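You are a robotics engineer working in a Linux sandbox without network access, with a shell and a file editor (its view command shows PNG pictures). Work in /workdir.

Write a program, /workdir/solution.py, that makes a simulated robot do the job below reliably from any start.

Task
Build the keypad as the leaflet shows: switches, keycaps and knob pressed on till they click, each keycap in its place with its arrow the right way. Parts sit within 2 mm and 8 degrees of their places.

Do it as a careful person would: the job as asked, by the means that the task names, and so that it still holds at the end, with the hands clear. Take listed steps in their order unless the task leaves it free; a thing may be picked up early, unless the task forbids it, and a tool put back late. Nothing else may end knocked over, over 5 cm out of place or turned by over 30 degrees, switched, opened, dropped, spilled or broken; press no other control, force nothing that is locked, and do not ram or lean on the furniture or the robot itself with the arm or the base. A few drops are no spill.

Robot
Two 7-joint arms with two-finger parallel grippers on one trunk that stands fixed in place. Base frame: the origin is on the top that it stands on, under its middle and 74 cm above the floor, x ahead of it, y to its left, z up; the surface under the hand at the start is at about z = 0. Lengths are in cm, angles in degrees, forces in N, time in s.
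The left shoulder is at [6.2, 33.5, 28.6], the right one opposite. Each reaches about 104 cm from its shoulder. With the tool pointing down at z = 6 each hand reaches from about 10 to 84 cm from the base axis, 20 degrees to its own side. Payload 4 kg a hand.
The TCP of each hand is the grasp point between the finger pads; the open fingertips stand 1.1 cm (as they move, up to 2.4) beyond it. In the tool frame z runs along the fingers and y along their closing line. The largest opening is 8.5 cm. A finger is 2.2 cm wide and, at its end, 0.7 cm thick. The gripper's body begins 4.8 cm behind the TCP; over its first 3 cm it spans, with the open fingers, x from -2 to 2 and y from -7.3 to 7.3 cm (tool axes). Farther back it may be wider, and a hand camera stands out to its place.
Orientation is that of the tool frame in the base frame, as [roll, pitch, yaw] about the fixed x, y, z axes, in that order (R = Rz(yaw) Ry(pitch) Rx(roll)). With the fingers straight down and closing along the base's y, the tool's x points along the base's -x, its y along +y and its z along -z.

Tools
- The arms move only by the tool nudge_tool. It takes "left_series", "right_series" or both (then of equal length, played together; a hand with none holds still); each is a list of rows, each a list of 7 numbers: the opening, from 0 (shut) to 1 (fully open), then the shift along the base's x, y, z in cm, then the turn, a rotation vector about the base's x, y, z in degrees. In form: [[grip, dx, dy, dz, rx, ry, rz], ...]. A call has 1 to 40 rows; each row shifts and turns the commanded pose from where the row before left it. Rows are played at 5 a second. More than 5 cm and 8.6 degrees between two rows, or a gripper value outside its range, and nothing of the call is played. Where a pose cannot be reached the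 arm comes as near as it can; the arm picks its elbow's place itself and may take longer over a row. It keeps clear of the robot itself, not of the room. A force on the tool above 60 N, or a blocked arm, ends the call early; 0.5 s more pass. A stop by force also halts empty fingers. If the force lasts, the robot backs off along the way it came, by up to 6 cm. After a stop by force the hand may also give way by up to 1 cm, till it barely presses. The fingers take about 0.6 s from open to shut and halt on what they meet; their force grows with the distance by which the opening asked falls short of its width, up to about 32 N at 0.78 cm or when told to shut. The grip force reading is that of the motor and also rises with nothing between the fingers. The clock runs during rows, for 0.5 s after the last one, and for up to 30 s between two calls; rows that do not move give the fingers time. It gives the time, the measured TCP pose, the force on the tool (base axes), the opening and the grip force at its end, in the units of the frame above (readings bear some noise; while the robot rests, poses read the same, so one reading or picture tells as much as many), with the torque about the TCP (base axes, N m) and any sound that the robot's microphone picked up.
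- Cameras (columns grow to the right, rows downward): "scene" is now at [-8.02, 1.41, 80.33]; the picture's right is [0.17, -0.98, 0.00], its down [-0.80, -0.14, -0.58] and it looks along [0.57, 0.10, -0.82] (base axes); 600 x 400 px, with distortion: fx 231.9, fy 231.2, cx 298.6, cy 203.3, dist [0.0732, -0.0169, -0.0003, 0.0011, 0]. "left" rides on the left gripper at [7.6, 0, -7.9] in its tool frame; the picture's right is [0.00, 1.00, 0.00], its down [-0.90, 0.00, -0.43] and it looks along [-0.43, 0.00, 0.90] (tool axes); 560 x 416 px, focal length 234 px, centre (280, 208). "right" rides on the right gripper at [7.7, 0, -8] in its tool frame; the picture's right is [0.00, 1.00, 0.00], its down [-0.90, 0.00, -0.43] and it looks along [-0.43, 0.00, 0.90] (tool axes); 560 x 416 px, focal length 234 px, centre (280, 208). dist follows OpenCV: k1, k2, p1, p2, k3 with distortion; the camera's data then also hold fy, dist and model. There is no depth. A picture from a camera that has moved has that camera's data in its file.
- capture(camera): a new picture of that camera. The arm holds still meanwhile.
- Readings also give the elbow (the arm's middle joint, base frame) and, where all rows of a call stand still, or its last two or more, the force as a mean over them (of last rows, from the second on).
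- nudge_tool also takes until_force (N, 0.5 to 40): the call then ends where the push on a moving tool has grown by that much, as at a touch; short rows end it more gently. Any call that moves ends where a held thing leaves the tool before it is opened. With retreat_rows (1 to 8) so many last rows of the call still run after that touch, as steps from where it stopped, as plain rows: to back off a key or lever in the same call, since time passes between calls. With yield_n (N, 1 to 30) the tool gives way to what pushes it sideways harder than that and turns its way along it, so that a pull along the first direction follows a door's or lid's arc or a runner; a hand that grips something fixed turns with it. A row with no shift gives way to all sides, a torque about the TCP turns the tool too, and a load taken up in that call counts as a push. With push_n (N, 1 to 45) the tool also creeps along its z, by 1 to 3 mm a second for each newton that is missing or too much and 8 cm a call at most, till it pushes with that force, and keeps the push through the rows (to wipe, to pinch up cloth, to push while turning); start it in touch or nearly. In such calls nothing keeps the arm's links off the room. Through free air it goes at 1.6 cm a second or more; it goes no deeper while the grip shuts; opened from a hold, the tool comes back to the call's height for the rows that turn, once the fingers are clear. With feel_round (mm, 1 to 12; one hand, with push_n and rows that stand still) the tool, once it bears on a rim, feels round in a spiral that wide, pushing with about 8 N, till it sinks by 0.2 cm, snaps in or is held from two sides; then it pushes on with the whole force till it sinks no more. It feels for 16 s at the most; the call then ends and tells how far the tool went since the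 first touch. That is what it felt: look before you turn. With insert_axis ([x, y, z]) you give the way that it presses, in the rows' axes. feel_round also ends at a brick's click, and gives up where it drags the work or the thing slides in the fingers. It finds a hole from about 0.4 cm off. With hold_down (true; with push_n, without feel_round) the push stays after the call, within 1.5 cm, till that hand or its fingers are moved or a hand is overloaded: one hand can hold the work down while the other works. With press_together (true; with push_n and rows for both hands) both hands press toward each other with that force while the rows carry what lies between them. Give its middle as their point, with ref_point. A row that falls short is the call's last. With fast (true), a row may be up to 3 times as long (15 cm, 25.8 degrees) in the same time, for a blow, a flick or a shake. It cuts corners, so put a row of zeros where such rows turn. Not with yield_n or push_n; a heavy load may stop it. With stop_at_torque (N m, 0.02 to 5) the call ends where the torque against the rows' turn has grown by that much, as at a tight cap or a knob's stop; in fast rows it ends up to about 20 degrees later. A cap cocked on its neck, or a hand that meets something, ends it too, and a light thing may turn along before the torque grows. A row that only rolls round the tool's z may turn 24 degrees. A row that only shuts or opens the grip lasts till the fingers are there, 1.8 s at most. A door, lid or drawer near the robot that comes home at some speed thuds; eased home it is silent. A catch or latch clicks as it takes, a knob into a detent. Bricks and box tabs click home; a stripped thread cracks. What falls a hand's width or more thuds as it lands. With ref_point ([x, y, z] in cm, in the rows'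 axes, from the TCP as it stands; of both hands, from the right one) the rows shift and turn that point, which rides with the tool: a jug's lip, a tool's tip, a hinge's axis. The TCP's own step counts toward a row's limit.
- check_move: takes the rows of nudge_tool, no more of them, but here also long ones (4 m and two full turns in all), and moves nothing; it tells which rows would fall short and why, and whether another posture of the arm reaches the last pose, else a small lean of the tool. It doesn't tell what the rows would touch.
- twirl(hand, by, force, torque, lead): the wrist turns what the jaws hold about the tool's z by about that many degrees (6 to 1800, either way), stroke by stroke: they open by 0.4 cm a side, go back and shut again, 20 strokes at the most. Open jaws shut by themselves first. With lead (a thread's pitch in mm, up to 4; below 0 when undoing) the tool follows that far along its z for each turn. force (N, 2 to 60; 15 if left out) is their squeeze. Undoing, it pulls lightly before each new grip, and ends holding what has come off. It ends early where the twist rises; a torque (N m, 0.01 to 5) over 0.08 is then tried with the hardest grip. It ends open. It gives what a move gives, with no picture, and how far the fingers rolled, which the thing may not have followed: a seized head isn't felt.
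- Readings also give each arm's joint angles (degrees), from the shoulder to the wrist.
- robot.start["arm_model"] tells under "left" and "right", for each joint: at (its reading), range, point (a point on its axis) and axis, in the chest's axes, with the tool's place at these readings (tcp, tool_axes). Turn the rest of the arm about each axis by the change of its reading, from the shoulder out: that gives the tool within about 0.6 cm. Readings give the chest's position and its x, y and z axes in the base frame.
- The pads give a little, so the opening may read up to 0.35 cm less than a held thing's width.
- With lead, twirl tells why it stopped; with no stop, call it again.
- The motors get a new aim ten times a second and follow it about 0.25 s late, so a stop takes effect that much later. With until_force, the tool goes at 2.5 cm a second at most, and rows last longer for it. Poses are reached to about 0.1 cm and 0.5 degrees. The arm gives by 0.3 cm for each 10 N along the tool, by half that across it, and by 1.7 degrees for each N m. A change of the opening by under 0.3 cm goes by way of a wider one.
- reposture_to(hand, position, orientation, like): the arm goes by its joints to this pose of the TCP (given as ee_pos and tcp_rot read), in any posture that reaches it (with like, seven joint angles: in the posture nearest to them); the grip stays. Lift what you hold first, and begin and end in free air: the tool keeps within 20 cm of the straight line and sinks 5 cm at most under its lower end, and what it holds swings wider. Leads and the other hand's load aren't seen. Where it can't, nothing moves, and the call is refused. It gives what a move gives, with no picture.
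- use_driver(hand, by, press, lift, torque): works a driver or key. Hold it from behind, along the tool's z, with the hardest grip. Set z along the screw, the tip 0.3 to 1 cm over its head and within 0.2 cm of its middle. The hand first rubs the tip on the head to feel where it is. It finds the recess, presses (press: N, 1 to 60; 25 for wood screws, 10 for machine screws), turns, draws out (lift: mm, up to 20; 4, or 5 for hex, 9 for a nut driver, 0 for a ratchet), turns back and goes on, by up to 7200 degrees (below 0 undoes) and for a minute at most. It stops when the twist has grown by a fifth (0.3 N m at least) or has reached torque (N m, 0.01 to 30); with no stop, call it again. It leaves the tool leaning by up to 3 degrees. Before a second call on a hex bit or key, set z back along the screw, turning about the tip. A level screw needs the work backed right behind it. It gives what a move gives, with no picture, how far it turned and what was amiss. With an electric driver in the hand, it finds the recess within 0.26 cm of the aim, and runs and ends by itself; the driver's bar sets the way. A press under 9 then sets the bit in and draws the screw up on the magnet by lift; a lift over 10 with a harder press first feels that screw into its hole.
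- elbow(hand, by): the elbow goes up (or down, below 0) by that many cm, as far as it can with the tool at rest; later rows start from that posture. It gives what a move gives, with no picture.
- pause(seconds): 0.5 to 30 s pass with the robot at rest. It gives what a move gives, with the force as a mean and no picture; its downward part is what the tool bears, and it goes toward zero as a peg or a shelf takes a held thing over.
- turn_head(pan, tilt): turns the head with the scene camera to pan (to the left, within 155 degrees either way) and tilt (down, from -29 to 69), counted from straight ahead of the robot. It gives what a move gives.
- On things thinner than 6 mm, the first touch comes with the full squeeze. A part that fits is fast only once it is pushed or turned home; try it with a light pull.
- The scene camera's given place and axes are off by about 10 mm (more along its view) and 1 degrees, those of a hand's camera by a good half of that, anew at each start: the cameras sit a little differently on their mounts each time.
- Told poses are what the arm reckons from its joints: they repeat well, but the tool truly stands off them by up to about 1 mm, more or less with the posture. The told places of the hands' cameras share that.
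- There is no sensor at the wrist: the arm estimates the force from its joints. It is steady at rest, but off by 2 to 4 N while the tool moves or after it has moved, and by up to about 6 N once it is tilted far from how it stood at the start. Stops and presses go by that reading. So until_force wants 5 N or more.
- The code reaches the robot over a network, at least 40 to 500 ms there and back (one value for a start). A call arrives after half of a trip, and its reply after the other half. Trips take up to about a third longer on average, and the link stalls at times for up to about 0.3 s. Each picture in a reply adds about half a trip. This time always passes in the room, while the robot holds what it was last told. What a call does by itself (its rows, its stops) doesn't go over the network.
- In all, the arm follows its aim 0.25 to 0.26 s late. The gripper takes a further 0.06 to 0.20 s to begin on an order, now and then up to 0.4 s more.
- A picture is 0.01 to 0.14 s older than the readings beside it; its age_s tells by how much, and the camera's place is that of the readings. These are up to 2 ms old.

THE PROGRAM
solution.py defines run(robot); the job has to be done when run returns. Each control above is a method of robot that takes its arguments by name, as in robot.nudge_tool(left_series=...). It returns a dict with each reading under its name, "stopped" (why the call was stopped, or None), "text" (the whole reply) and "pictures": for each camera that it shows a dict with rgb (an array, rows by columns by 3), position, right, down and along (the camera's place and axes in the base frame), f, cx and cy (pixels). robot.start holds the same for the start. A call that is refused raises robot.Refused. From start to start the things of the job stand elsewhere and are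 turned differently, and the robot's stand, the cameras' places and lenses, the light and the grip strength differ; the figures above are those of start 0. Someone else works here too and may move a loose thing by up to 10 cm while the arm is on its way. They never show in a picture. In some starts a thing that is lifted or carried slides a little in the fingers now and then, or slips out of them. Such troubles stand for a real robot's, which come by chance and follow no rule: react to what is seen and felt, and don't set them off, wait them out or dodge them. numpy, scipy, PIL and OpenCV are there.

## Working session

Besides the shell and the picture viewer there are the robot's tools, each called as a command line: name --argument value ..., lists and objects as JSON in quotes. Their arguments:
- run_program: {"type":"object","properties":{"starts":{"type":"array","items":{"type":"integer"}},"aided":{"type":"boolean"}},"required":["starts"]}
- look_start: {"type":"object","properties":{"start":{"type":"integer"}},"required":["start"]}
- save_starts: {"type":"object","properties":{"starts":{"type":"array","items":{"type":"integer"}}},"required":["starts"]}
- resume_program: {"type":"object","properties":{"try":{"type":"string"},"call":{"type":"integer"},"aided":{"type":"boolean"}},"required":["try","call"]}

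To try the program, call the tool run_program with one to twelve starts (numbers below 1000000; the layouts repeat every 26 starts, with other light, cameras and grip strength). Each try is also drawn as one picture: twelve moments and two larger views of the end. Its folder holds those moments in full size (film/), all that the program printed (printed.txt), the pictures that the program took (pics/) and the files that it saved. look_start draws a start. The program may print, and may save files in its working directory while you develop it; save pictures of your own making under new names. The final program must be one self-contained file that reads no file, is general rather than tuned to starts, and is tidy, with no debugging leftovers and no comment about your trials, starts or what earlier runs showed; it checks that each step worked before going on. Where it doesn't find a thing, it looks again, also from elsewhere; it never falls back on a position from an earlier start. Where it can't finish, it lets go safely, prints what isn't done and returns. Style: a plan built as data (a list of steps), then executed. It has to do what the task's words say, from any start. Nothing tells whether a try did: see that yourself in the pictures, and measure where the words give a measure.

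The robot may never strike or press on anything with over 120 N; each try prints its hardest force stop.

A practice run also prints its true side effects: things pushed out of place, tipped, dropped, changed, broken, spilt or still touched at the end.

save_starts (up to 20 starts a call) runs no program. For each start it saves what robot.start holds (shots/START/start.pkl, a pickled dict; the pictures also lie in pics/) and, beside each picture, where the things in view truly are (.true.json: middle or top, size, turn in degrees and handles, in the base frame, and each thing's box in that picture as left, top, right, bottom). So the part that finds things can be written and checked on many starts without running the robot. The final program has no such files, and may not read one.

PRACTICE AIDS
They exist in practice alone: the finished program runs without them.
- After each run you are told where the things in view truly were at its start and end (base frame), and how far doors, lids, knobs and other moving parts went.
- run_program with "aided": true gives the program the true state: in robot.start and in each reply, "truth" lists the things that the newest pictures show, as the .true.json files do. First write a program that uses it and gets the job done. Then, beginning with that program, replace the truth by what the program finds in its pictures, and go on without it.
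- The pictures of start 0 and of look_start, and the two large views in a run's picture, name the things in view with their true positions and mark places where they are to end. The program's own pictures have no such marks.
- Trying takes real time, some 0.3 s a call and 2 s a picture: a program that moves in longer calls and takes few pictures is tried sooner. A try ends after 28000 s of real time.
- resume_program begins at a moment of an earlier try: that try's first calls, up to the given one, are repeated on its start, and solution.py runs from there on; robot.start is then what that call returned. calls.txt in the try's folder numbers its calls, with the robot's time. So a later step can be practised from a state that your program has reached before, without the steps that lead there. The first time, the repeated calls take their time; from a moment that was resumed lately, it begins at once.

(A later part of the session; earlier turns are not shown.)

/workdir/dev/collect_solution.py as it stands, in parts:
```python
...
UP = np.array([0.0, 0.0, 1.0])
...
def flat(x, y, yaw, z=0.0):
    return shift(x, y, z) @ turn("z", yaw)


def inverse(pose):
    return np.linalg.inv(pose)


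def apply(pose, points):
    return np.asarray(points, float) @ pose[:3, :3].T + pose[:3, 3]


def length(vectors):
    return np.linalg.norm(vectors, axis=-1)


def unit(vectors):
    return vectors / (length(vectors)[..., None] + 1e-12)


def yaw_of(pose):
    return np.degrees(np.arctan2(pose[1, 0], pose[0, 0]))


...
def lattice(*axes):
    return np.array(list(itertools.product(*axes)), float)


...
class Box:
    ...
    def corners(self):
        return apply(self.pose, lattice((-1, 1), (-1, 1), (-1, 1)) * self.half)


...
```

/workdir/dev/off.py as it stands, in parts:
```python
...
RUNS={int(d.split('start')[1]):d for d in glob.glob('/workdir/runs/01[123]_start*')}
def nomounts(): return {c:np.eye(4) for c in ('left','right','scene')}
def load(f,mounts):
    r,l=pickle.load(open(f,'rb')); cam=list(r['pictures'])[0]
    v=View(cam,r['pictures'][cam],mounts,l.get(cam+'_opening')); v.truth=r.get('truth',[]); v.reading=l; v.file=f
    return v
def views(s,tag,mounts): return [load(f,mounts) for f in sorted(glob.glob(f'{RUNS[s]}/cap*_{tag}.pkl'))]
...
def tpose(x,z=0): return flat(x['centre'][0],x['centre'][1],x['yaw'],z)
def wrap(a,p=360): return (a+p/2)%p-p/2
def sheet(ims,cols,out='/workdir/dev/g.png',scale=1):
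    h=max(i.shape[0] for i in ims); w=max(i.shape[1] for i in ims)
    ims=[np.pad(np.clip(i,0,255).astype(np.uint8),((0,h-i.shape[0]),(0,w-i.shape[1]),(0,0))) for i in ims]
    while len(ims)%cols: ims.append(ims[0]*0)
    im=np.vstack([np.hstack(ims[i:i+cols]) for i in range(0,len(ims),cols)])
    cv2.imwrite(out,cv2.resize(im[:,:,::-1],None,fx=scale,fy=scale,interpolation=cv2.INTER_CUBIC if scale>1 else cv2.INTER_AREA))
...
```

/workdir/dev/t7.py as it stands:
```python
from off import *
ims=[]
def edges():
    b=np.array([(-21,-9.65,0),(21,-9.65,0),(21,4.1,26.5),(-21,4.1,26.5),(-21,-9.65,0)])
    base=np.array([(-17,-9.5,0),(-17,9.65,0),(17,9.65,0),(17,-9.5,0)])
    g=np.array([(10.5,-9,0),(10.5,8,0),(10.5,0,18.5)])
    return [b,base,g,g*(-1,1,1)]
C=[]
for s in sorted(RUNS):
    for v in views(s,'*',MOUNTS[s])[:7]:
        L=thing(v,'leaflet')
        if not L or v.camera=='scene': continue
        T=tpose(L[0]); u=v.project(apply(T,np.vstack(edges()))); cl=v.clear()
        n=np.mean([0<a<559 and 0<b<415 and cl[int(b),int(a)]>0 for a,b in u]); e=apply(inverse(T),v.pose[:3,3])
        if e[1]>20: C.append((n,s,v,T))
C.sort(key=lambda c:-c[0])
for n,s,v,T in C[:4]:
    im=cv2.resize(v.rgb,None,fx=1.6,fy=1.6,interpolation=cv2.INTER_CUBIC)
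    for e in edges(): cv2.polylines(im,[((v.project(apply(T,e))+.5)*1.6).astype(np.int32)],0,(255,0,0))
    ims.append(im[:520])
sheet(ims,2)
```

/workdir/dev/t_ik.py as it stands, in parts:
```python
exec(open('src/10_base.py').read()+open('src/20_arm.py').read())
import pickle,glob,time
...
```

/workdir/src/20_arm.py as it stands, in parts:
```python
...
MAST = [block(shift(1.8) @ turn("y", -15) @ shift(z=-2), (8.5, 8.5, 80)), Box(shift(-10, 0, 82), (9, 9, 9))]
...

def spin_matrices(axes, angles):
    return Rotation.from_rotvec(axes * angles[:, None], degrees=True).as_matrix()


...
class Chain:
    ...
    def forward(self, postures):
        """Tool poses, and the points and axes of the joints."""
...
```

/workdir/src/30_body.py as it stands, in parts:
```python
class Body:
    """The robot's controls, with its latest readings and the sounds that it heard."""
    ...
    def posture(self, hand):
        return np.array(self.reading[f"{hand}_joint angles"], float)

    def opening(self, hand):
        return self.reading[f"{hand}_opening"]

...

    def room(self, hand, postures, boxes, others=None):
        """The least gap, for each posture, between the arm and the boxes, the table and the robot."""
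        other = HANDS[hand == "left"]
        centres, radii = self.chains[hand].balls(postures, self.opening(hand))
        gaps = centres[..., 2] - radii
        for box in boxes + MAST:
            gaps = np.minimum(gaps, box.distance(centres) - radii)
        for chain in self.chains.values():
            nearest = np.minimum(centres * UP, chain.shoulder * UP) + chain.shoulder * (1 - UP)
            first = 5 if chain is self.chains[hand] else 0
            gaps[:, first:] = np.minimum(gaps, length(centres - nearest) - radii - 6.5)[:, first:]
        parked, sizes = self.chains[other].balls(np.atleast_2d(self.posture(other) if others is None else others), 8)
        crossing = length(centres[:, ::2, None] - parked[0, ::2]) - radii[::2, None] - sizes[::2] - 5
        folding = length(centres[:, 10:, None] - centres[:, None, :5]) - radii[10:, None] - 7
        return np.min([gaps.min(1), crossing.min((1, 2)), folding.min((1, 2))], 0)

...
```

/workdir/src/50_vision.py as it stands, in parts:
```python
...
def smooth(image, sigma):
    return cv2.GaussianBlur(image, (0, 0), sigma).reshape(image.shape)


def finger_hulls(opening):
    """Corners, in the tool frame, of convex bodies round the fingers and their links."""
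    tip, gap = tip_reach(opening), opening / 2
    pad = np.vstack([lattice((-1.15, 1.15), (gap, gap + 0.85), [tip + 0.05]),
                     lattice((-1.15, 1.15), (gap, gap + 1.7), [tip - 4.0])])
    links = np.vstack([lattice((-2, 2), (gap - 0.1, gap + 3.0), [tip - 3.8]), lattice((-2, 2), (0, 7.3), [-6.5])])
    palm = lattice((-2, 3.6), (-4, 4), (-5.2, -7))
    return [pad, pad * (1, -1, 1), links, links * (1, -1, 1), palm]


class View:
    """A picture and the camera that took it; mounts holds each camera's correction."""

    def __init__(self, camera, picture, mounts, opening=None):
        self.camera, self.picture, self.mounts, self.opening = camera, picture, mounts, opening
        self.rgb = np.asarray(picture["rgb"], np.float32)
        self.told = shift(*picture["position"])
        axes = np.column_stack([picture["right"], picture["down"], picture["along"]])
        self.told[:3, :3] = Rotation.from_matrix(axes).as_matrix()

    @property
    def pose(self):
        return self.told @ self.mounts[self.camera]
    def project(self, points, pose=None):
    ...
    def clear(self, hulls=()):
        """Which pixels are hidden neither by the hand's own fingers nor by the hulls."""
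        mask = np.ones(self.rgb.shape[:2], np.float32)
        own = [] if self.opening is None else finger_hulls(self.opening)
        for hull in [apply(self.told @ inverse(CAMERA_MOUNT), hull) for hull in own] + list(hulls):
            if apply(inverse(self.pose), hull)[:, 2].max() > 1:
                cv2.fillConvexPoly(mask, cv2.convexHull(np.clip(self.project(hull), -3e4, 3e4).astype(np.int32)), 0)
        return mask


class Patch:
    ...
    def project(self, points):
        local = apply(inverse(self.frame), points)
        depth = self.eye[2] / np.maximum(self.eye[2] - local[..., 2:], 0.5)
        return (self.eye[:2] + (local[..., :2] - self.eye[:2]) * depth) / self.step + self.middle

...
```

View /workdir/dev/g.png

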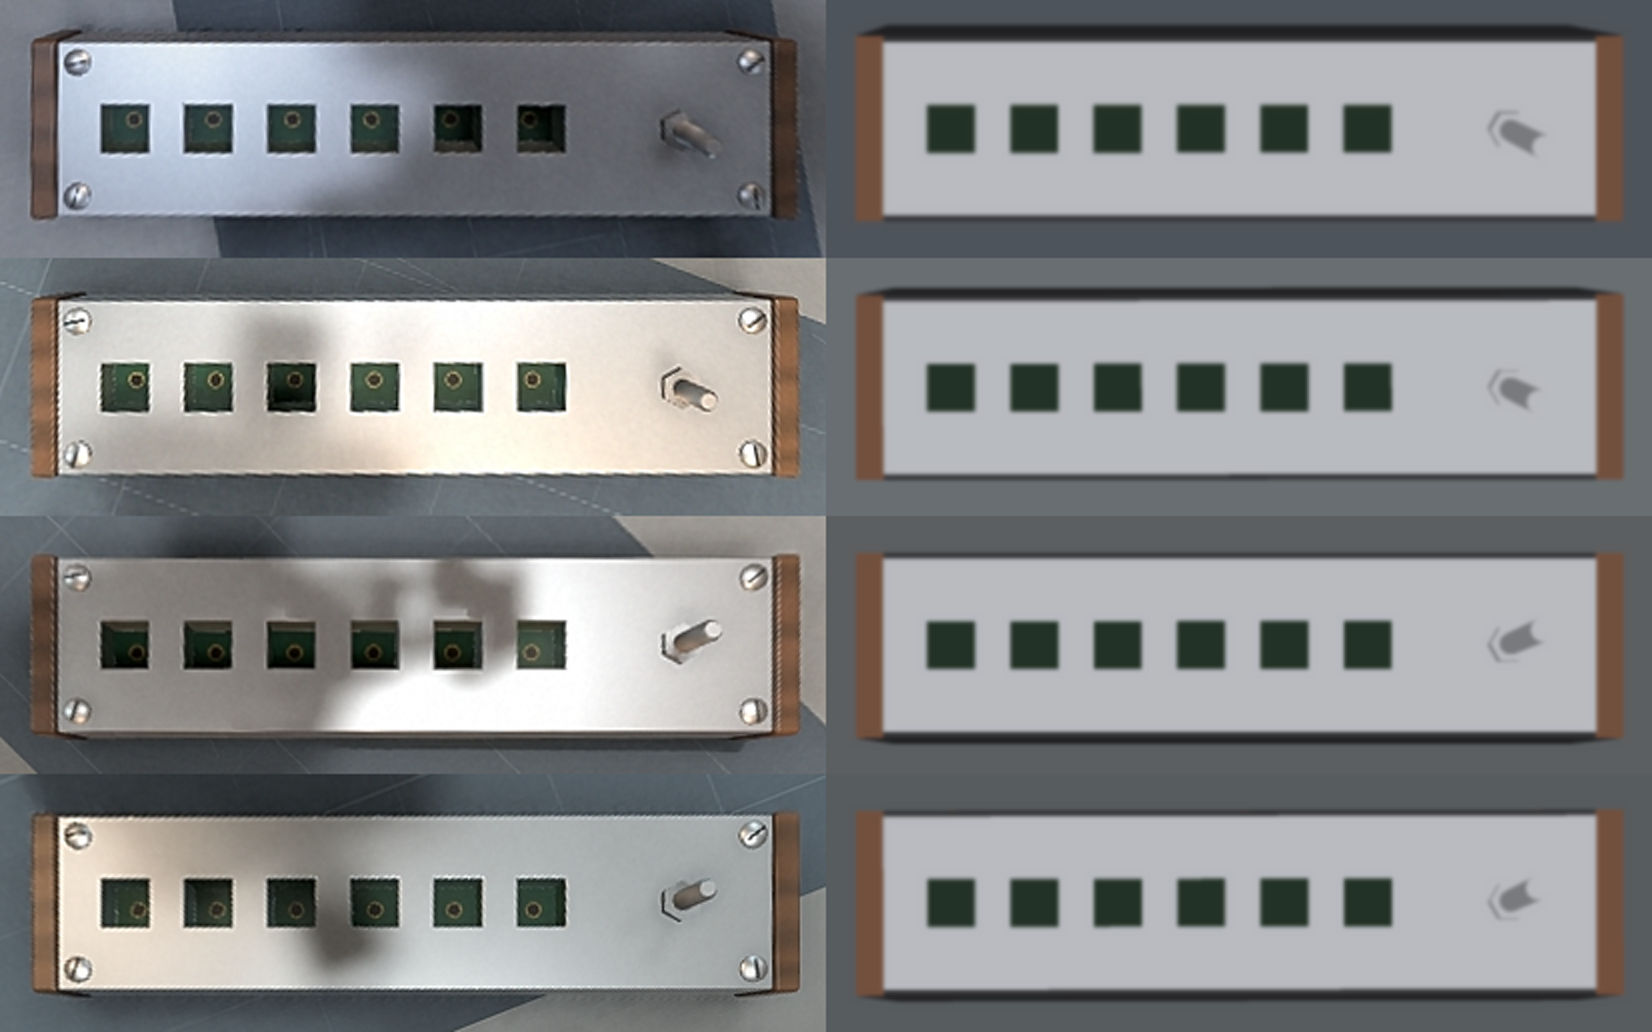

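```bash
cd /workdir && sed -i "s/L=thing(v,'leaflet')/L=thing(views(s,'scene',MOUNTS[s])[0],'leaflet')/; s/if e\[1\]>20: C.append((n,s,v,T))/C.append((n+e[1]\/50,s,v,T))/" dev/t7.py && python dev/t7.py && echo ok
```

```text
Traceback (most recent call last):
  File "/workdir/dev/t7.py", line 21, in <module>
    sheet(ims,2)
    ~~~~~^^^^^^^
  File "/workdir/dev/off.py", line 16, in sheet
    h=max(i.shape[0] for i in ims); w=max(i.shape[1] for i in ims)
ValueError: max() iterable argument is empty
```

```bash
cd /workdir && sed -n 8,17p dev/t7.py; python - <<'E'
import sys; sys.path.insert(0,'dev')
from off import *
print(len(RUNS)); V=views(27,'*',MOUNTS[27]); print(len(V),[v.file[-16:] for v in V[:7]],[x['name'] for x in V[4].truth])
E
```

```text
C=[]
for s in sorted(RUNS):
    for v in views(s,'*',MOUNTS[s])[:7]:
        L=thing(views(s,'scene',MOUNTS[s])[0],'leaflet')
        if not L or v.camera=='scene': continue
        T=tpose(L[0]); u=v.project(apply(T,np.vstack(edges()))); cl=v.clear()
        n=np.mean([0<a<559 and 0<b<415 and cl[int(b),int(a)]>0 for a,b in u]); e=apply(inverse(T),v.pose[:3,3])
        C.append((n+e[1]/50,s,v,T))
C.sort(key=lambda c:-c[0])
for n,s,v,T in C[:4]:
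26
29 ['ap000_raised.pkl', 'ap001_raised.pkl', 'ap002_parked.pkl', 'ap003_parked.pkl', 'cap004_scene.pkl', '/cap005_over.pkl', '/cap006_over.pkl'] ['keypad case', 'key switch', 'blue keycap', 'key switch', 'green keycap', 'key switch', 'orange keycap', 'key switch', 'purple keycap', 'key switch', 'teal keycap', 'key switch', 'red keycap', 'copper knob']
```

```bash
cd /workdir && cat >> dev/off.py <<'E'
import json
def leaflet_truth(s): return [x for x in json.load(open(f'/workdir/shots/{s%26}/pics/000_scene.true.json'))['things'] if 'leaflet' in x['name']]
E
sed -i "s/L=thing(views.*/L=leaflet_truth(s)/" dev/t7.py && python dev/t7.py && python -c "
import sys; sys.path.insert(0,'dev')
from off import *
print(leaflet_truth(26),leaflet_truth(51))"
```

```text
[{'name': 'leaflet', 'centre': [33.7, -29.9, 13.3], 'size': [42.0, 19.3, 26.5], 'yaw': 142.0, 'tilt': 0, 'foot_top_z': [0.0, 26.5], 'box': [341, 186, 489, 318]}] [{'name': 'leaflet', 'centre': [20.3, -4.4, 13.3], 'size': [42.0, 19.3, 26.5], 'yaw': 102.0, 'tilt': 0, 'foot_top_z': [0.0, 26.5], 'box': [237, 252, 426, 331]}]
```

View /workdir/dev/g.png

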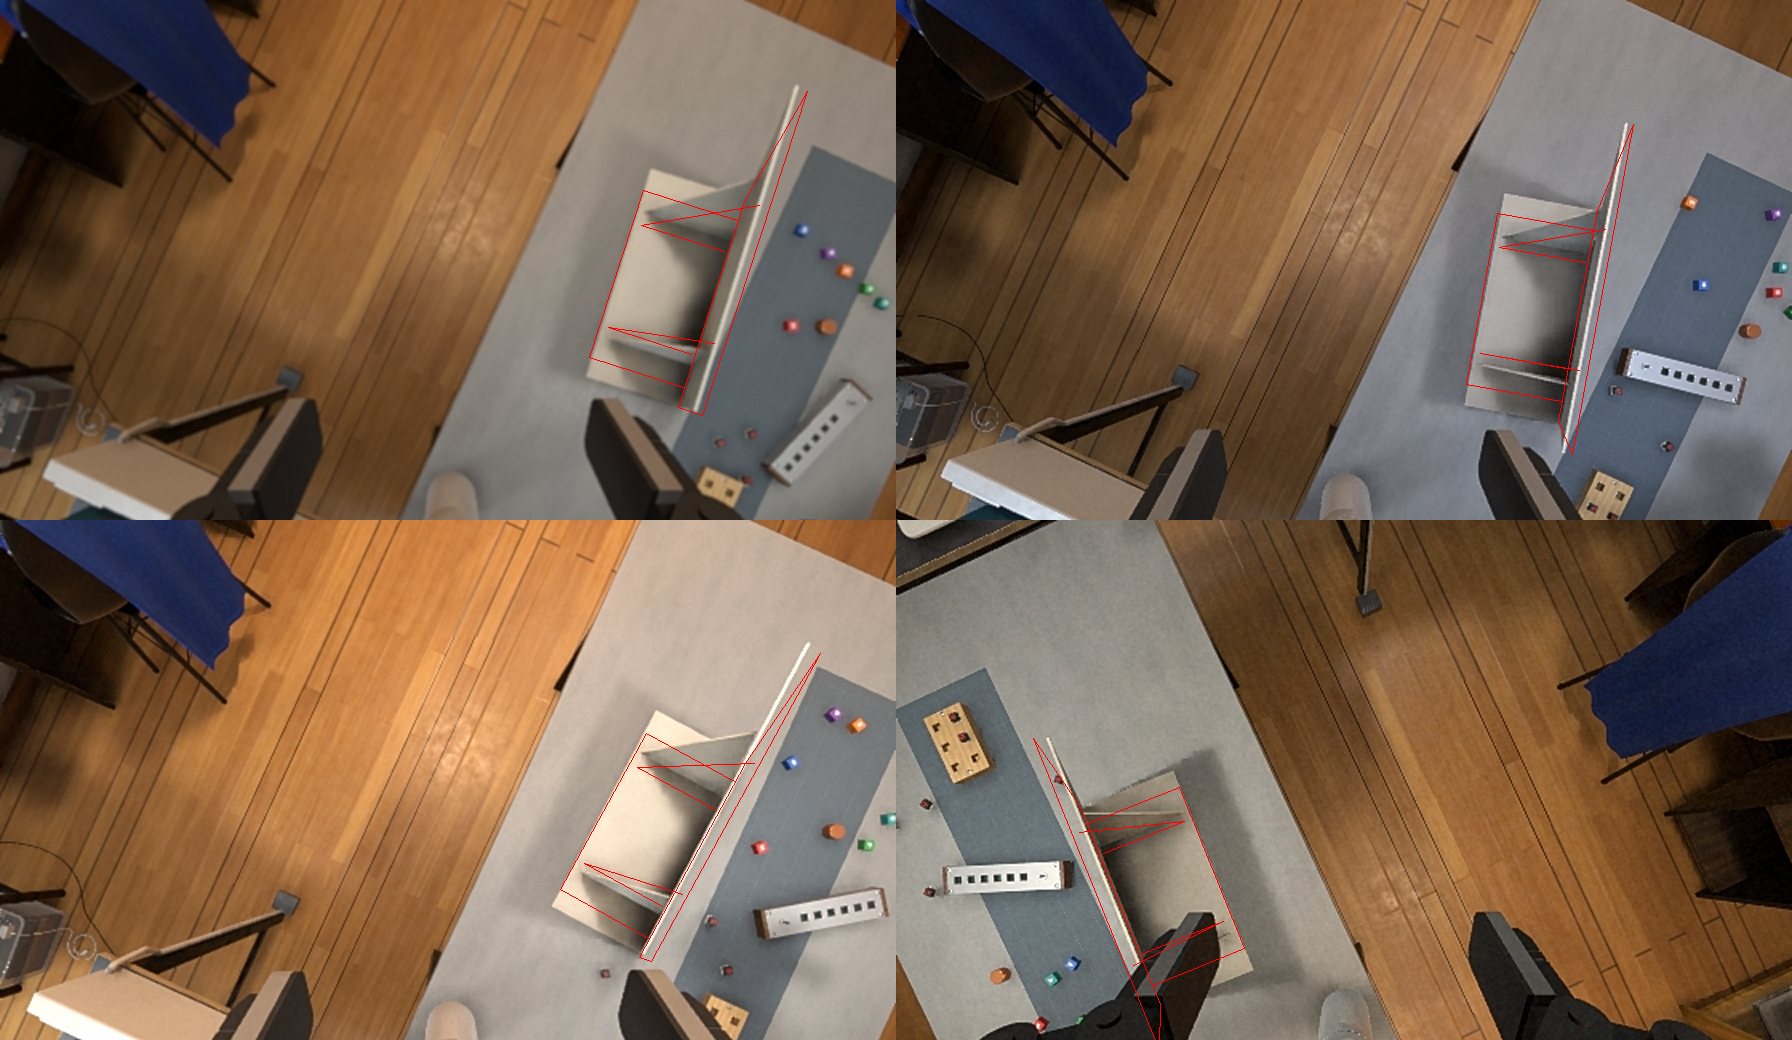

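```bash
cd /workdir && cat > src/60_finding.py <<'E'

# ---------------------------------------------------------------- finding things in pictures

def edge_field(view, hulls):
    """Strength and doubled direction of the picture's edges, as complex numbers."""
    pale = np.log(smooth(view.rgb.min(2), 0.8) + 60)
    slope = (cv2.Sobel(pale, -1, 1, 0) + 1j * cv2.Sobel(pale, -1, 0, 1)) / 8
    edges = slope ** 2 / (np.abs(slope) ** 2 + 0.025 ** 2) * view.clear(hulls)
    return np.dstack([edges.real, edges.imag]).astype(np.float32)


def find_leaflet(views, hulls, near=None):
    """The pose at which the leaflet's outline lies best on the pictures' edges."""
    points = np.vstack([np.linspace(*edge, 12)[1:-1] for edge in LEAFLET_EDGES])
    points = np.stack([points, points + np.repeat(unit(np.diff(LEAFLET_EDGES, axis=1))[:, 0], 10, 0)])
    fields = [edge_field(view, hulls) for view in views]

    def support(guesses, edges):
        plan = (points[..., 0] + 1j * points[..., 1])[..., None] * np.exp(1j * np.radians(guesses[:, 2]))
        placed = np.stack(np.broadcast_arrays(plan.real + guesses[:, 0], plan.imag + guesses[:, 1], points[..., 2:]), -1)
        total = 0
        for view, field in zip(views, edges):
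            pixels, ahead = view.project(placed)
            u, v = np.moveaxis(unit(ahead - pixels), -1, 0)
            found = cv2.remap(field, np.clip(pixels, -9, 9999).astype(np.float32), None, cv2.INTER_LINEAR)
            total = total + (found[..., 0] * (v * v - u * u) - found[..., 1] * 2 * u * v).mean(0)
        return total

    chance = np.random.default_rng(0)
    guesses = lattice(np.arange(0, 90, 3), np.arange(-60, 61, 3), np.arange(0, 360, 8))
    if near is not None:
        guesses = chance.normal((*near[:2, 3], yaw_of(near)), (2, 2, 3), (3000, 3))
    for blur, keep, spread in ((4, 500, 1.3), (2.5, 150, 0.8), (1.5, 60, 0.4), (1.5, 1, 0)):
        edges = [smooth(field, blur) - 0.7 * smooth(field, 3 * blur) for field in fields]
        scores = np.concatenate([support(some, edges) for some in np.array_split(guesses, len(guesses) // 2000 + 1)])
        guesses = chance.normal(guesses[np.argsort(-scores)[:keep]].repeat(40, 0), np.multiply(spread, (1, 1, 2.5)))
    return flat(*guesses[0]), scores.max()
E
cat >> src/40_shapes.py <<'E'
LEAFLET_PROFILE = [(-9.65, 0.3), (5.2, 26.4), (9.65, 0.3)]
LEAFLET_EDGES = np.array([[(-21, *corner), (21, *corner)] for corner in LEAFLET_PROFILE]
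                         + [[(x, *LEAFLET_PROFILE[0]), (x, *corner)] for corner in LEAFLET_PROFILE[1:] for x in (-21, 21)])
E
cat > dev/t8.py <<'E'
from off import *
for s in sorted(RUNS)[int(sys.argv[1])::2]:
    m=nomounts(); V=views(s,'*',m)[:5]; T=tpose(leaflet_truth(s)[0]); t=time.time()
    p,sc=find_leaflet(V,[]); e=inverse(T)@p; t=time.time()-t
    m.update(MOUNTS[s]); p2,sc2=find_leaflet(V[:4],[],p); e2=inverse(T)@p2
    print(s,e[:2,3].round(1),round(yaw_of(e)),'%.2f'%sc,e2[:2,3].round(1),round(yaw_of(e2),1),'%.2f'%sc2,round(t))
E
cat > dev/two.sh <<'E'
export OMP_NUM_THREADS=1 OPENBLAS_NUM_THREADS=1
f=$1; shift
python $f 0 "$@" > /tmp/a.txt 2>&1 & python $f 1 "$@" > /tmp/b.txt 2>&1; wait; cat /tmp/a.txt /tmp/b.txt
E
sh dev/two.sh dev/t8.py
```

```text
26 [ 12.5 -41.3] -7 0.49 [  7. -40.] -6.6 0.48 5
28 [0.4 0.8] 1 0.42 [0.1 0.1] -0.3 0.35 4
30 [ -8.5 -22. ] 178 0.56 [ -8.4 -21.7] 177.6 0.87 4
32 [  7.1 -23.9] 177 0.72 [  7.8 -23.6] 176.5 0.74 4
34 [  7.8 -45.8] -1 0.56 [  7.8 -46.1] 0.4 0.37 4
36 [-20.6 -20.6] 167 0.43 [-21.  -20.1] 167.4 0.68 5
38 [ -0.4 -24.8] 16 0.61 [ -4.6 -26.1] 16.2 0.62 5
40 [ 1.1 -0.1] 0 0.71 [ 0.1 -0.2] -0.3 0.55 4
42 [ 0.1 -0.1] 1 0.55 [-0.2 -0. ] -0.5 0.46 5
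44 [-31.2 -46.9] -2 0.69 [-32.3 -47.2] -1.6 0.64 4
46 [-0.3  0.4] -1 0.54 [-0.1  0.2] 0.2 0.56 4
48 [-10.3 -45. ] -3 0.51 [ -8.6 -44.7] -0.2 0.40 5
50 [-26.1 -47.9] 13 0.40 [-25.  -51.6] 13.9 0.45 5
27 [-0.4 -1. ] -1 0.57 [0.  0.3] -0.3 0.65 4
29 [ 0.5 -1.2] 1 0.54 [-0.   0.4] 0.3 0.83 4
31 [-26.8 -22. ] -5 0.60 [-26.3 -21.5] -4.8 0.56 4
33 [-26.  -24.9] 1 0.47 [-26.7 -24.3] 1.6 0.63 4
35 [-0.6  0.2] 0 0.56 [-0.1  0. ] 0.5 0.63 4
37 [-11.8 -25. ] 176 0.55 [-13.5 -24.7] 175.3 0.66 4
39 [ 27.2 -21.8] -165 0.56 [ 27.1 -22. ] -165.5 0.68 4
41 [0.  0.9] 0 0.65 [0.  0.3] -0.6 0.57 4
43 [-19.2 -24.9] 176 0.57 [-19.6 -25.2] 176.0 0.67 5
45 [-19.9 -21.2] -177 0.85 [-20.4 -21. ] -178.2 0.68 4
47 [0.2 0.1] 0 0.82 [0.1 0. ] 0.3 0.64 4
49 [-21.7 -20.5] -10 0.42 [-21.7 -20.8] -9.3 0.52 5
51 [-23.4 -42.4] -11 0.66 [-23.9 -42.5] -11.5 0.54 5
```

```bash
cd /workdir && cat > dev/t9.py <<'E'
from off import *
ims=[]
for s in (26,30,34,36,45,50):
    v=views(s,'scene',nomounts())[0]; im=v.rgb[60:380,60:540]
    sm=smooth(im,1.5); w=(sm[...,0]-sm[...,2])/(sm.sum(2)+10)
    e=edge_field(v,[])[60:380,60:540]
    ims+=[im,np.repeat((128+w*800)[...,None],3,2),np.repeat(length(e)[...,None]*255,3,2)]
sheet(ims,6,scale=.66)
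E
python dev/t9.py
```

```text
(no output)
```

View /workdir/dev/g.png

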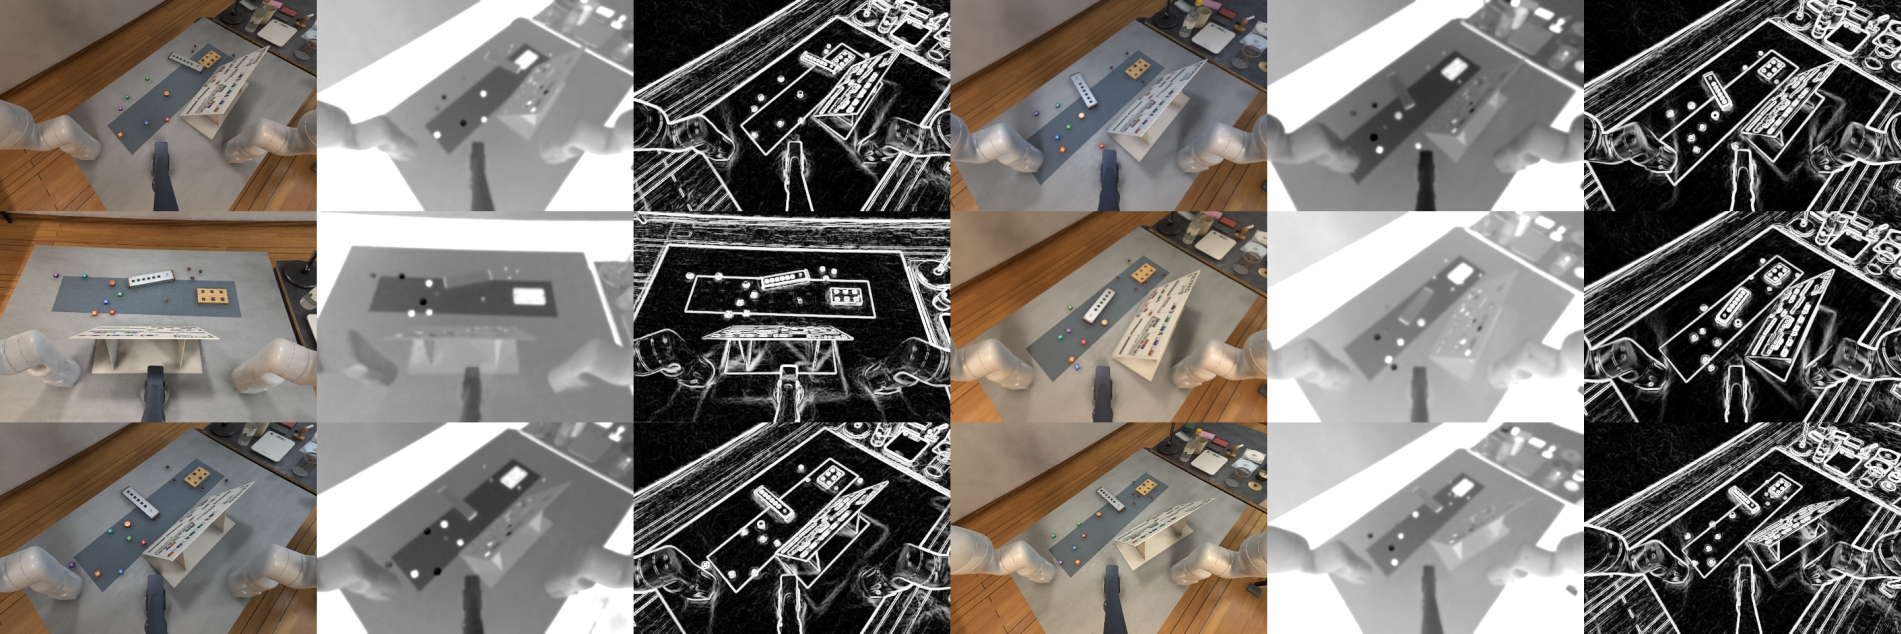

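```bash
cd /workdir && cat > src/60_finding.py <<'E'

# ---------------------------------------------------------------- finding things in pictures

def warmth(image):
    """How much redder than the grey table each pixel is: paper a little, wood a lot."""
    warm = (image[..., 0] - image[..., 2]) / (image.sum(2) + 10)
    pale = image.min(2)
    return warm - np.quantile(warm[pale >= np.quantile(pale, 0.8)], 0.35)


def leaflet_cues(view, hulls):
    """For each pixel: how much it looks like paper, and the strength and doubled direction of its edge."""
    image = cv2.medianBlur(cv2.morphologyEx(view.rgb, cv2.MORPH_CLOSE, np.ones((5, 5))), 5)
    paper = np.interp(warmth(image), (-0.04, 0.03, 0.11, 0.16), (-1, 1, 1, -1))
    pale = np.log(smooth(image.mean(2), 0.8) + 60)
    slope = (cv2.Sobel(pale, -1, 1, 0) + 1j * cv2.Sobel(pale, -1, 0, 1)) / 8
    edges = slope ** 2 / (np.abs(slope) ** 2 + 0.015 ** 2)
    return np.dstack([paper, edges.real, edges.imag]).astype(np.float32) * view.clear(hulls)[..., None]


def find_leaflet(views, hulls, near=None):
    """The leaflet's pose that has the most paper inside its outline and the most edges along it."""
    rim = np.vstack([np.linspace(*edge, 10)[1:-1] for edge in LEAFLET_EDGES])
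    front, top, back = np.array(LEAFLET_PROFILE)
    inside = [(x, *(front + (end - front) * share)) for x in np.linspace(-19, 19, 7)
              for end in (top, back) for share in (0.1, 0.4, 0.7, 0.92)]
    points = np.stack([inside, rim, rim + np.repeat(unit(np.diff(LEAFLET_EDGES, axis=1))[:, 0], 8, 0)])
    cues = [leaflet_cues(view, hulls) for view in views]

    def support(guesses, view, cue):
        plan = (points[..., 0] + 1j * points[..., 1])[..., None] * np.exp(1j * np.radians(guesses[:, 2]))
        placed = np.broadcast_arrays(plan.real + guesses[:, 0], plan.imag + guesses[:, 1], points[..., 2:])
        pixels = np.clip(view.project(np.stack(placed, -1)), -999, 9999).astype(np.float32)
        paper, edges = (cv2.remap(cue, some, None, cv2.INTER_LINEAR) for some in pixels[:2])
        u, v = np.moveaxis(unit(pixels[2] - pixels[1]), -1, 0)
        return (0.5 * paper[..., 0] + edges[..., 1] * (v * v - u * u) - edges[..., 2] * 2 * u * v).mean(0)

    chance = np.random.default_rng(0)
    guesses = lattice(np.arange(0, 90, 4), np.arange(-60, 61, 4), np.arange(0, 360, 10))
    if near is not None:
        guesses = chance.normal((*near[:2, 3], yaw_of(near)), (1.5, 1.5, 2), (2000, 3))
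    for blur, keep, spread in ((4, 300, 1.6), (2.5, 100, 0.8), (1.5, 50, 0.4), (1.5, 1, 0)):
        blurred = [smooth(cue, blur) for cue in cues]
        scores = np.concatenate([sum(support(some, *seen) for seen in zip(views, blurred))
                                 for some in np.array_split(guesses, len(guesses) // 1000 + 1)])
        guesses = chance.normal(guesses[np.argsort(-scores)[:keep]].repeat(40, 0), np.multiply(spread, (1, 1, 2.5)))
    return flat(*guesses[0]), scores.max()
E
sh dev/two.sh dev/t8.py | paste - -
```

```text
26 [-1.   0.9] -1 1.85 [-0.2  0.3] -0.1 1.69 4	28 [1.3 1.1] -1 1.79 [0.4 0. ] 0.5 1.20 4
30 [-0.   0.9] 0 1.27 [0.  0.2] 0.5 0.96 3	32 [0.8 0.2] 3 1.68 [0.2 0.1] 0.3 1.26 4
34 [ 0.  -0.2] -3 1.38 [ 0.4 -0.1] -1.4 0.77 4	36 [ 0.1 -0.6] 0 0.97 [-0.2  0.1] -0.8 0.90 4
38 [-0.3  0.5] 0 1.58 [0.  0.3] -0.3 1.06 4	40 [1.2 0.1] 0 1.97 [-0.  0.] -0.9 1.46 4
42 [-0.1  0.2] 1 1.66 [-0.2 -0. ] -0.3 1.17 4	44 [-0.5  0.1] -1 1.50 [-0.2  0.1] -0.5 0.83 4
46 [-0.2  0.7] 1 1.92 [-0.1  0.2] 0.3 1.69 4	48 [51.5  5.7] 89 1.26 [43.4  4.3] 89.0 0.75 4
50 [ 32.5 -38.4] -167 1.15 [ 32.2 -38.4] -167.4 1.36 4	27 [-0.4 -0.9] 0 2.25 [0.  0.3] 0.1 2.00 3
29 [-0.2 -1.3] 1 1.66 [0.  0.4] 0.1 1.80 4	31 [ 33.6 -46.4] -5 1.48 [ 33.5 -46.5] -4.2 1.43 3
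33 [ 0.6 -1.4] -2 1.33 [-0.3  0.5] 0.3 0.81 4	35 [-0.6  0.2] 1 2.13 [-0.1  0.1] 1.0 2.02 3
37 [-1.2 -0. ] 1 1.28 [-0.3  0.1] 0.2 0.90 4	39 [29.5 10.7] 105 1.77 [30.2 10.7] 104.2 1.62 4
41 [0.  0.9] 1 2.12 [0.1 0.5] -0.5 1.76 4	43 [-0.3  0.7] 1 1.56 [-0.2 -0. ] -1.0 1.07 3
45 [ 0.4 -0.3] 0 1.75 [-0.  0.] -0.2 1.06 3	47 [0.2 0.1] 0 2.29 [0.2 0. ] -0.6 1.66 4
49 [-0.2  0.8] 4 1.25 [-0.2  0.3] -0.5 1.06 4	51 [-0.1 -0.5] 0 1.46 [0.1 0.3] 0.2 0.97 4
```

```bash
cd /workdir && python - <<'E'
import re
s=open('src/50_vision.py').read()
a=s.index('def finger_hulls'); b=s.index('class View')
fh=s[a:b]; s=s[:a]+s[b:]
s=s.replace('''correction."""

    def __init__(self, camera, picture, mounts, opening=None):
        self.camera, self.picture, self.mounts, self.opening = camera, picture, mounts, opening''','''correction, hulls the robot's shape."""

    def __init__(self, camera, picture, mounts, hulls):
        self.camera, self.picture, self.mounts, self.hulls = camera, picture, mounts, hulls''')
a=s.index('        """Which pixels are hidden'); b=s.index('        return mask')
s=s[:a]+'''        """Which pixels are hidden neither by the robot nor by the convex hulls of these sets of points."""
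        mask, pose = np.ones(self.rgb.shape[:2], np.float32), self.pose
        for hull in self.hulls + list(hulls):
            ahead = hull[(hull - pose[:3, 3]) @ pose[:3, 2] > 0.5]
            if len(ahead) > 2:
                cv2.fillConvexPoly(mask, cv2.convexHull(np.round(self.project(ahead)).astype(np.int32)), 0)
'''+s[b:]
open('src/50_vision.py','w').write(s)
s=open('src/20_arm.py').read()
s=s.replace('def spin_matrices',fh+'def spin_matrices')
open('src/20_arm.py','w').write(s)
s=open('src/30_body.py').read()
s=s.replace('''    def room(self''','''    def hulls(self, camera):
        """Sets of points round the pieces of the robot that a camera may see."""
        ball = unit(lattice((-1, 0, 1), (-1, 0, 1), (-1, 0, 1)))
        hulls = [MAST[0].corners()]
        for hand, chain in self.chains.items():
            joints = [chain.shoulder * (1 - UP) + 5 * UP, *chain.forward(self.posture(hand)[None])[1][0, [1, 3, 5]]]
            if hand != camera:
                joints.append(apply(self.pose(hand), (2, 0, -10)))
            hulls += [np.vstack([a + 7.5 * ball, b + 7.5 * ball]) for a, b in zip(joints, joints[1:])]
            hulls += [apply(self.pose(hand), hull) for hull in finger_hulls(self.opening(hand))]
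        return hulls

    def room(self''')
open('src/30_body.py','w').write(s)
s=open('dev/off.py').read()
s=s.replace("v=View(cam,r['pictures'][cam],mounts,l.get(cam+'_opening'))","b=body_of(f); b.reading=l; v=View(cam,r['pictures'][cam],mounts,b.hulls(cam)); v.tool=None if cam=='scene' else b.pose(cam)")
s=s.replace("def load(","""BODIES={}
class Fake:
    def __init__(s,n): s.start=pickle.load(open(f'/workdir/shots/{n%26}/start.pkl','rb'))
def body_of(f):
    n=int(f.split('start')[1].split('/')[0])
    if n not in BODIES: BODIES[n]=Body(Fake(n))
    return BODIES[n]
def load(""")
open('dev/off.py','w').write(s)
s=open('src/60_finding.py').read()
s=s.replace('(view, hulls)','(view)').replace('view.clear(hulls)','view.clear()').replace('views, hulls, near','views, near')
s=s.replace("""(-1, 1, 1, -1))
""","""(-1, 1, 1, -1))
    printed = smooth((view.rgb.min(2) < 0.7 * image.min(2)).astype(np.float32), 3)
    paper = np.minimum(paper, 0.4 + 3 * printed)
""")
open('src/60_finding.py','w').write(s)
E
sed -i 's/,\[\])/)/; s/,\[\],p)/,p)/' dev/t8.py; sh dev/two.sh dev/t8.py | paste - -
```

```text
26 [-0.9  0.9] -1 1.66 [-0.1  0.3] 0.0 1.55 4	28 [1.3 1. ] -1 1.58 [0.2 0. ] -0.0 1.10 7
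30 [-0.   0.8] 0 1.09 [0.  0.2] 0.5 0.84 4	32 [0.7 0.2] 2 1.46 [0.1 0. ] 0.3 1.09 4
34 [ 0.4 -0.4] -2 1.19 [ 0.5 -0.1] -1.2 0.68 4	36 [-0.  -0.6] -1 0.82 [-0.2  0.1] -0.8 0.83 4
38 [-0.2  0.5] 0 1.37 [0.  0.2] -0.1 0.95 4	40 [1.1 0. ] 0 1.75 [-0.  0.] -1.2 1.28 4
42 [-0.1  0.2] 1 1.43 [-0.2 -0.1] -0.4 1.00 3	44 [-0.5  0. ] -2 1.27 [-0.3  0.1] -0.2 0.68 4
46 [-0.2  0.7] 0 1.65 [-0.1  0.2] 0.3 1.46 4	48 [0.7 0.9] 0 1.05 [-0.4  0.1] 0.2 0.64 4
50 [ 32.5 -38.5] -167 0.93 [ 32.2 -38.3] -167.3 1.17 4	27 [-0.4 -1. ] 0 1.86 [0.  0.2] 0.3 1.78 6
29 [-0.2 -1.3] 1 1.53 [-0.1  0.4] 0.0 1.72 4	31 [ 16. -45.] -6 1.15 [ 16.6 -44.9] -4.8 1.32 4
33 [ 0.7 -1.5] -2 1.11 [-0.3  0.5] 0.4 0.73 4	35 [-0.5  0.3] 1 1.95 [-0.1  0.1] 0.9 1.86 4
37 [-1.2 -0. ] 1 1.14 [-0.3  0.1] 0.3 0.81 4	39 [29.5 10.7] 105 1.25 [29.6 10.6] 104.7 1.20 4
41 [-0.1  0.8] 1 1.90 [0.  0.4] -0.7 1.57 4	43 [-0.3  0.8] 1 1.35 [-0.2 -0. ] -1.1 0.94 4
45 [ 0.5 -0.4] 0 1.50 [-0.  0.] -0.2 0.91 4	47 [ 0.2 -0. ] 0 1.99 [0.2 0. ] -0.3 1.41 4
49 [-0.3  0. ] 0 1.05 [-0.2  0.4] -0.4 0.92 4	51 [-0.8 -0.1] -2 1.18 [0.1 0.3] 0.2 0.80 4
```

```bash
cd /workdir && cat > dev/t9.py <<'E'
from off import *
ims=[]
for s,e in ((50,(32.5,-38.5,-167)),(31,(16,-45,-6)),(39,(29.5,10.7,105))):
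    T=tpose(leaflet_truth(s)[0])
    for v in views(s,'*',nomounts())[:5]:
        c=leaflet_cues(v); im=np.repeat((128+c[...,0]*120)[...,None],3,2)
        for P,col in ((T,(0,255,0)),(T@flat(*e),(255,0,0))):
            cv2.polylines(im,list(v.project(apply(P,LEAFLET_EDGES)).astype(np.int32)),0,col,2)
        ims.append(im)
sheet(ims,5,scale=.55)
E
python dev/t9.py
```

```text
(no output)
```

View /workdir/dev/g.png

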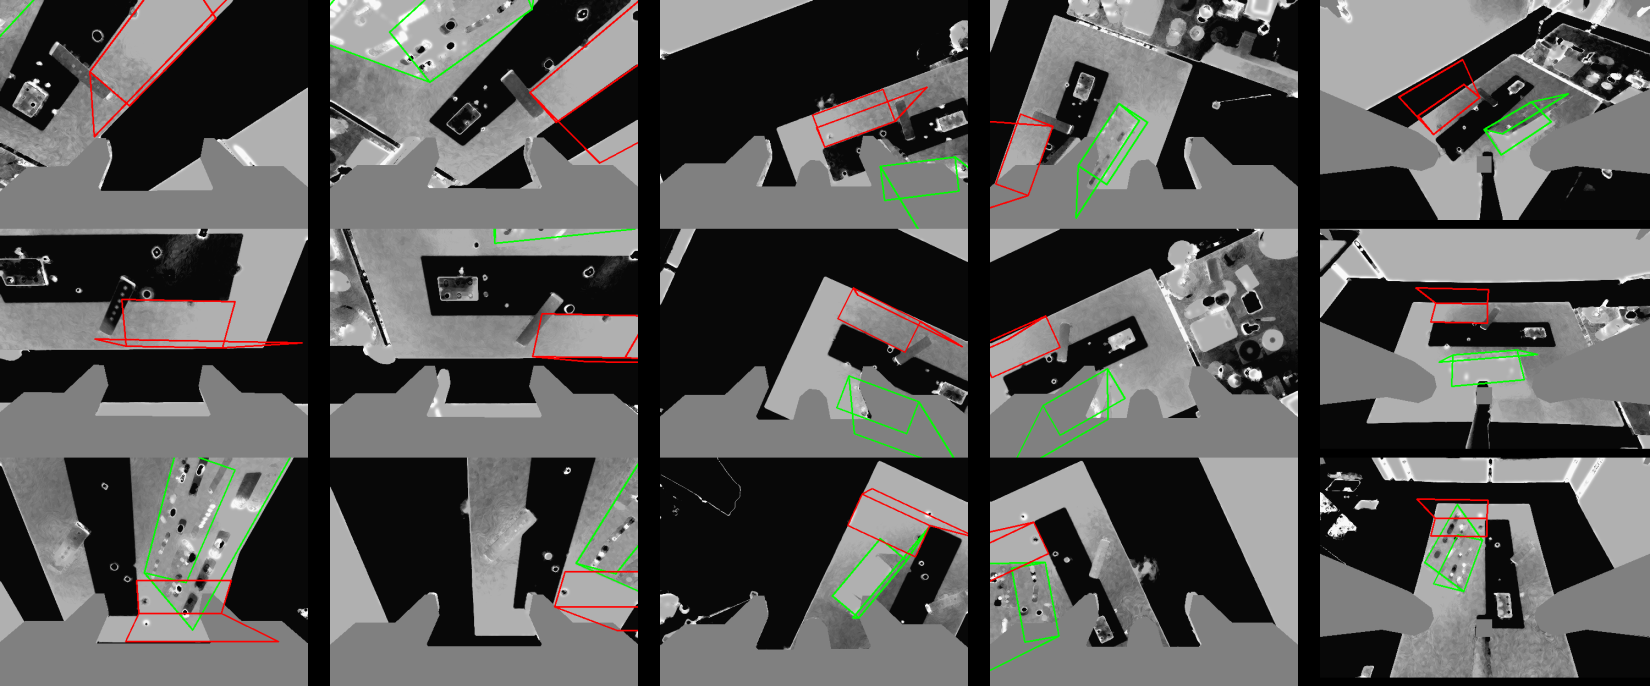

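```bash
cd /workdir && python - <<'E'
s=open('src/60_finding.py').read()
s=s.replace("(-0.04, 0.03, 0.11, 0.16), (-1, 1, 1, -1))","(-0.08, -0.02, 0.01, 0.13, 0.2), (-3, 0, 1.5, 1.5, -4))")
s=s.replace("< 0.7 * image.min(2)","< 0.78 * image.min(2)").replace("0.4 + 3 * printed","4 * printed")
s=s.replace("    return np.dstack([paper, edges.real, edges.imag]).astype(np.float32) * view.clear()[..., None]",
"""    weight = view.clear() * (3 if view.camera == "scene" else 1)
    return np.dstack([paper, edges.real, edges.imag]).astype(np.float32) * weight[..., None]""")
open('src/60_finding.py','w').write(s)
E
cat > dev/t8.py <<'E'
from off import *
import off
lat=off.lattice
for s in sorted(RUNS)[int(sys.argv[1])::2]:
    m=nomounts(); V=views(s,'*',m)[:5]; T=tpose(leaflet_truth(s)[0])
    p,sc=find_leaflet(V); e=inverse(T)@p
    def l2(*a):
        g=lat(*a); return g[(length(g[:,:2]-T[:2,3])>16)|(abs(wrap(g[:,2]-yaw_of(T)))>40)]
    off.lattice=l2; q,sq=find_leaflet(V); off.lattice=lat; f=inverse(T)@q
    m.update(MOUNTS[s]); p2,sc2=find_leaflet(V[:4],p); e2=inverse(T)@p2
    print(s,e[:2,3].round(1),round(yaw_of(e)),'%.2f vs %.2f'%(sc,sq),f[:2,3].round(),round(yaw_of(f)),e2[:2,3].round(1),round(yaw_of(e2),1))
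E
sh dev/two.sh dev/t8.py | paste - -
```

```text
26 [-1.8  1.6] -1 3.25 vs 2.04 [1. 1.] 178 [-0.   0.3] 0.2	28 [1.1 0.8] -1 3.22 vs 2.19 [1. 1.] 180 [ 0.2 -0. ] 0.0
30 [-0.1  0.9] 0 2.33 vs 1.29 [-0.  1.] -179 [0.1 0.2] 0.5	32 [0.8 1.8] -2 2.84 vs 1.60 [3. 2.] 179 [ 0.1 -0. ] 0.5
34 [ 0.  -0.3] -3 2.67 vs 1.26 [-15.   6.] 87 [ 0.5 -0.1] -1.4	36 [ 2.9 -0.8] 0 2.05 vs 1.33 [3. 1.] 173 [-0.2  0.1] -0.7
38 [-3.1  0.7] 0 2.89 vs 1.87 [-16.   1.] -4 [0.1 0.1] 0.2	40 [ 1.1 -0.1] 0 3.34 vs 2.29 [ 1. -0.] 179 [0. 0.] -0.7
42 [0.1 0.1] 1 3.00 vs 1.61 [-2.  0.] -178 [-0.2 -0.1] -0.4	44 [-0.3  0.1] -1 2.51 vs 1.32 [2. 0.] 178 [-0.3  0.4] -1.2
46 [1.4 1.1] -1 2.86 vs 1.88 [5. 1.] -179 [-0.1  0.2] 0.4	48 [0.7 0.9] 0 2.23 vs 1.02 [-29.   6.] 90 [-0.2  0.3] -0.6
50 [-1.3  2.2] 0 2.17 vs 1.34 [-1.  2.] -180 [0.  0.2] -0.7	27 [-0.5 -1.1] -1 2.76 vs 2.54 [-0. -2.] 179 [0.  0.3] 0.2
29 [0.4 0.4] 2 2.36 vs 1.74 [-1.  6.] -173 [-0.   0.5] 0.2	31 [ 0.2 -0.3] -1 2.63 vs 1.49 [12. -0.] 2 [-0.4  0.1] 0.1
33 [-0.6 -2.3] 1 2.31 vs 1.34 [-12.  -2.] -4 [-0.3  0.6] 0.7	35 [-0.7  0.3] 2 2.80 vs 2.75 [1. 0.] -179 [-0.1  0.1] 1.0
37 [ 0.  -1.4] 1 2.68 vs 1.66 [-0. -2.] -179 [-0.5 -1. ] -5.4	39 [-1.   1.3] 1 2.05 vs 1.92 [0. 0.] 180 [0.2 0.1] -0.5
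41 [0.1 0.8] 0 2.84 vs 2.45 [1. 0.] 180 [0.1 0.4] -0.6	43 [-0.2 -1.8] 0 2.81 vs 2.01 [-0. -2.] -179 [ 0.1 -0.4] -0.3
45 [ 0.6 -0.3] 1 2.96 vs 1.62 [-16.  -1.] 3 [-0.  0.] -0.4	47 [ 0.3 -0. ] 0 3.33 vs 2.08 [11.  0.] 2 [ 0.2 -0. ] 0.4
49 [2.1 1.6] -1 2.64 vs 1.92 [2. 2.] 179 [-0.2  0.3] -0.8	51 [-0.8 -0.3] -2 2.07 vs 1.15 [-30.  11.] -96 [-0.   0.3] 0.3
```

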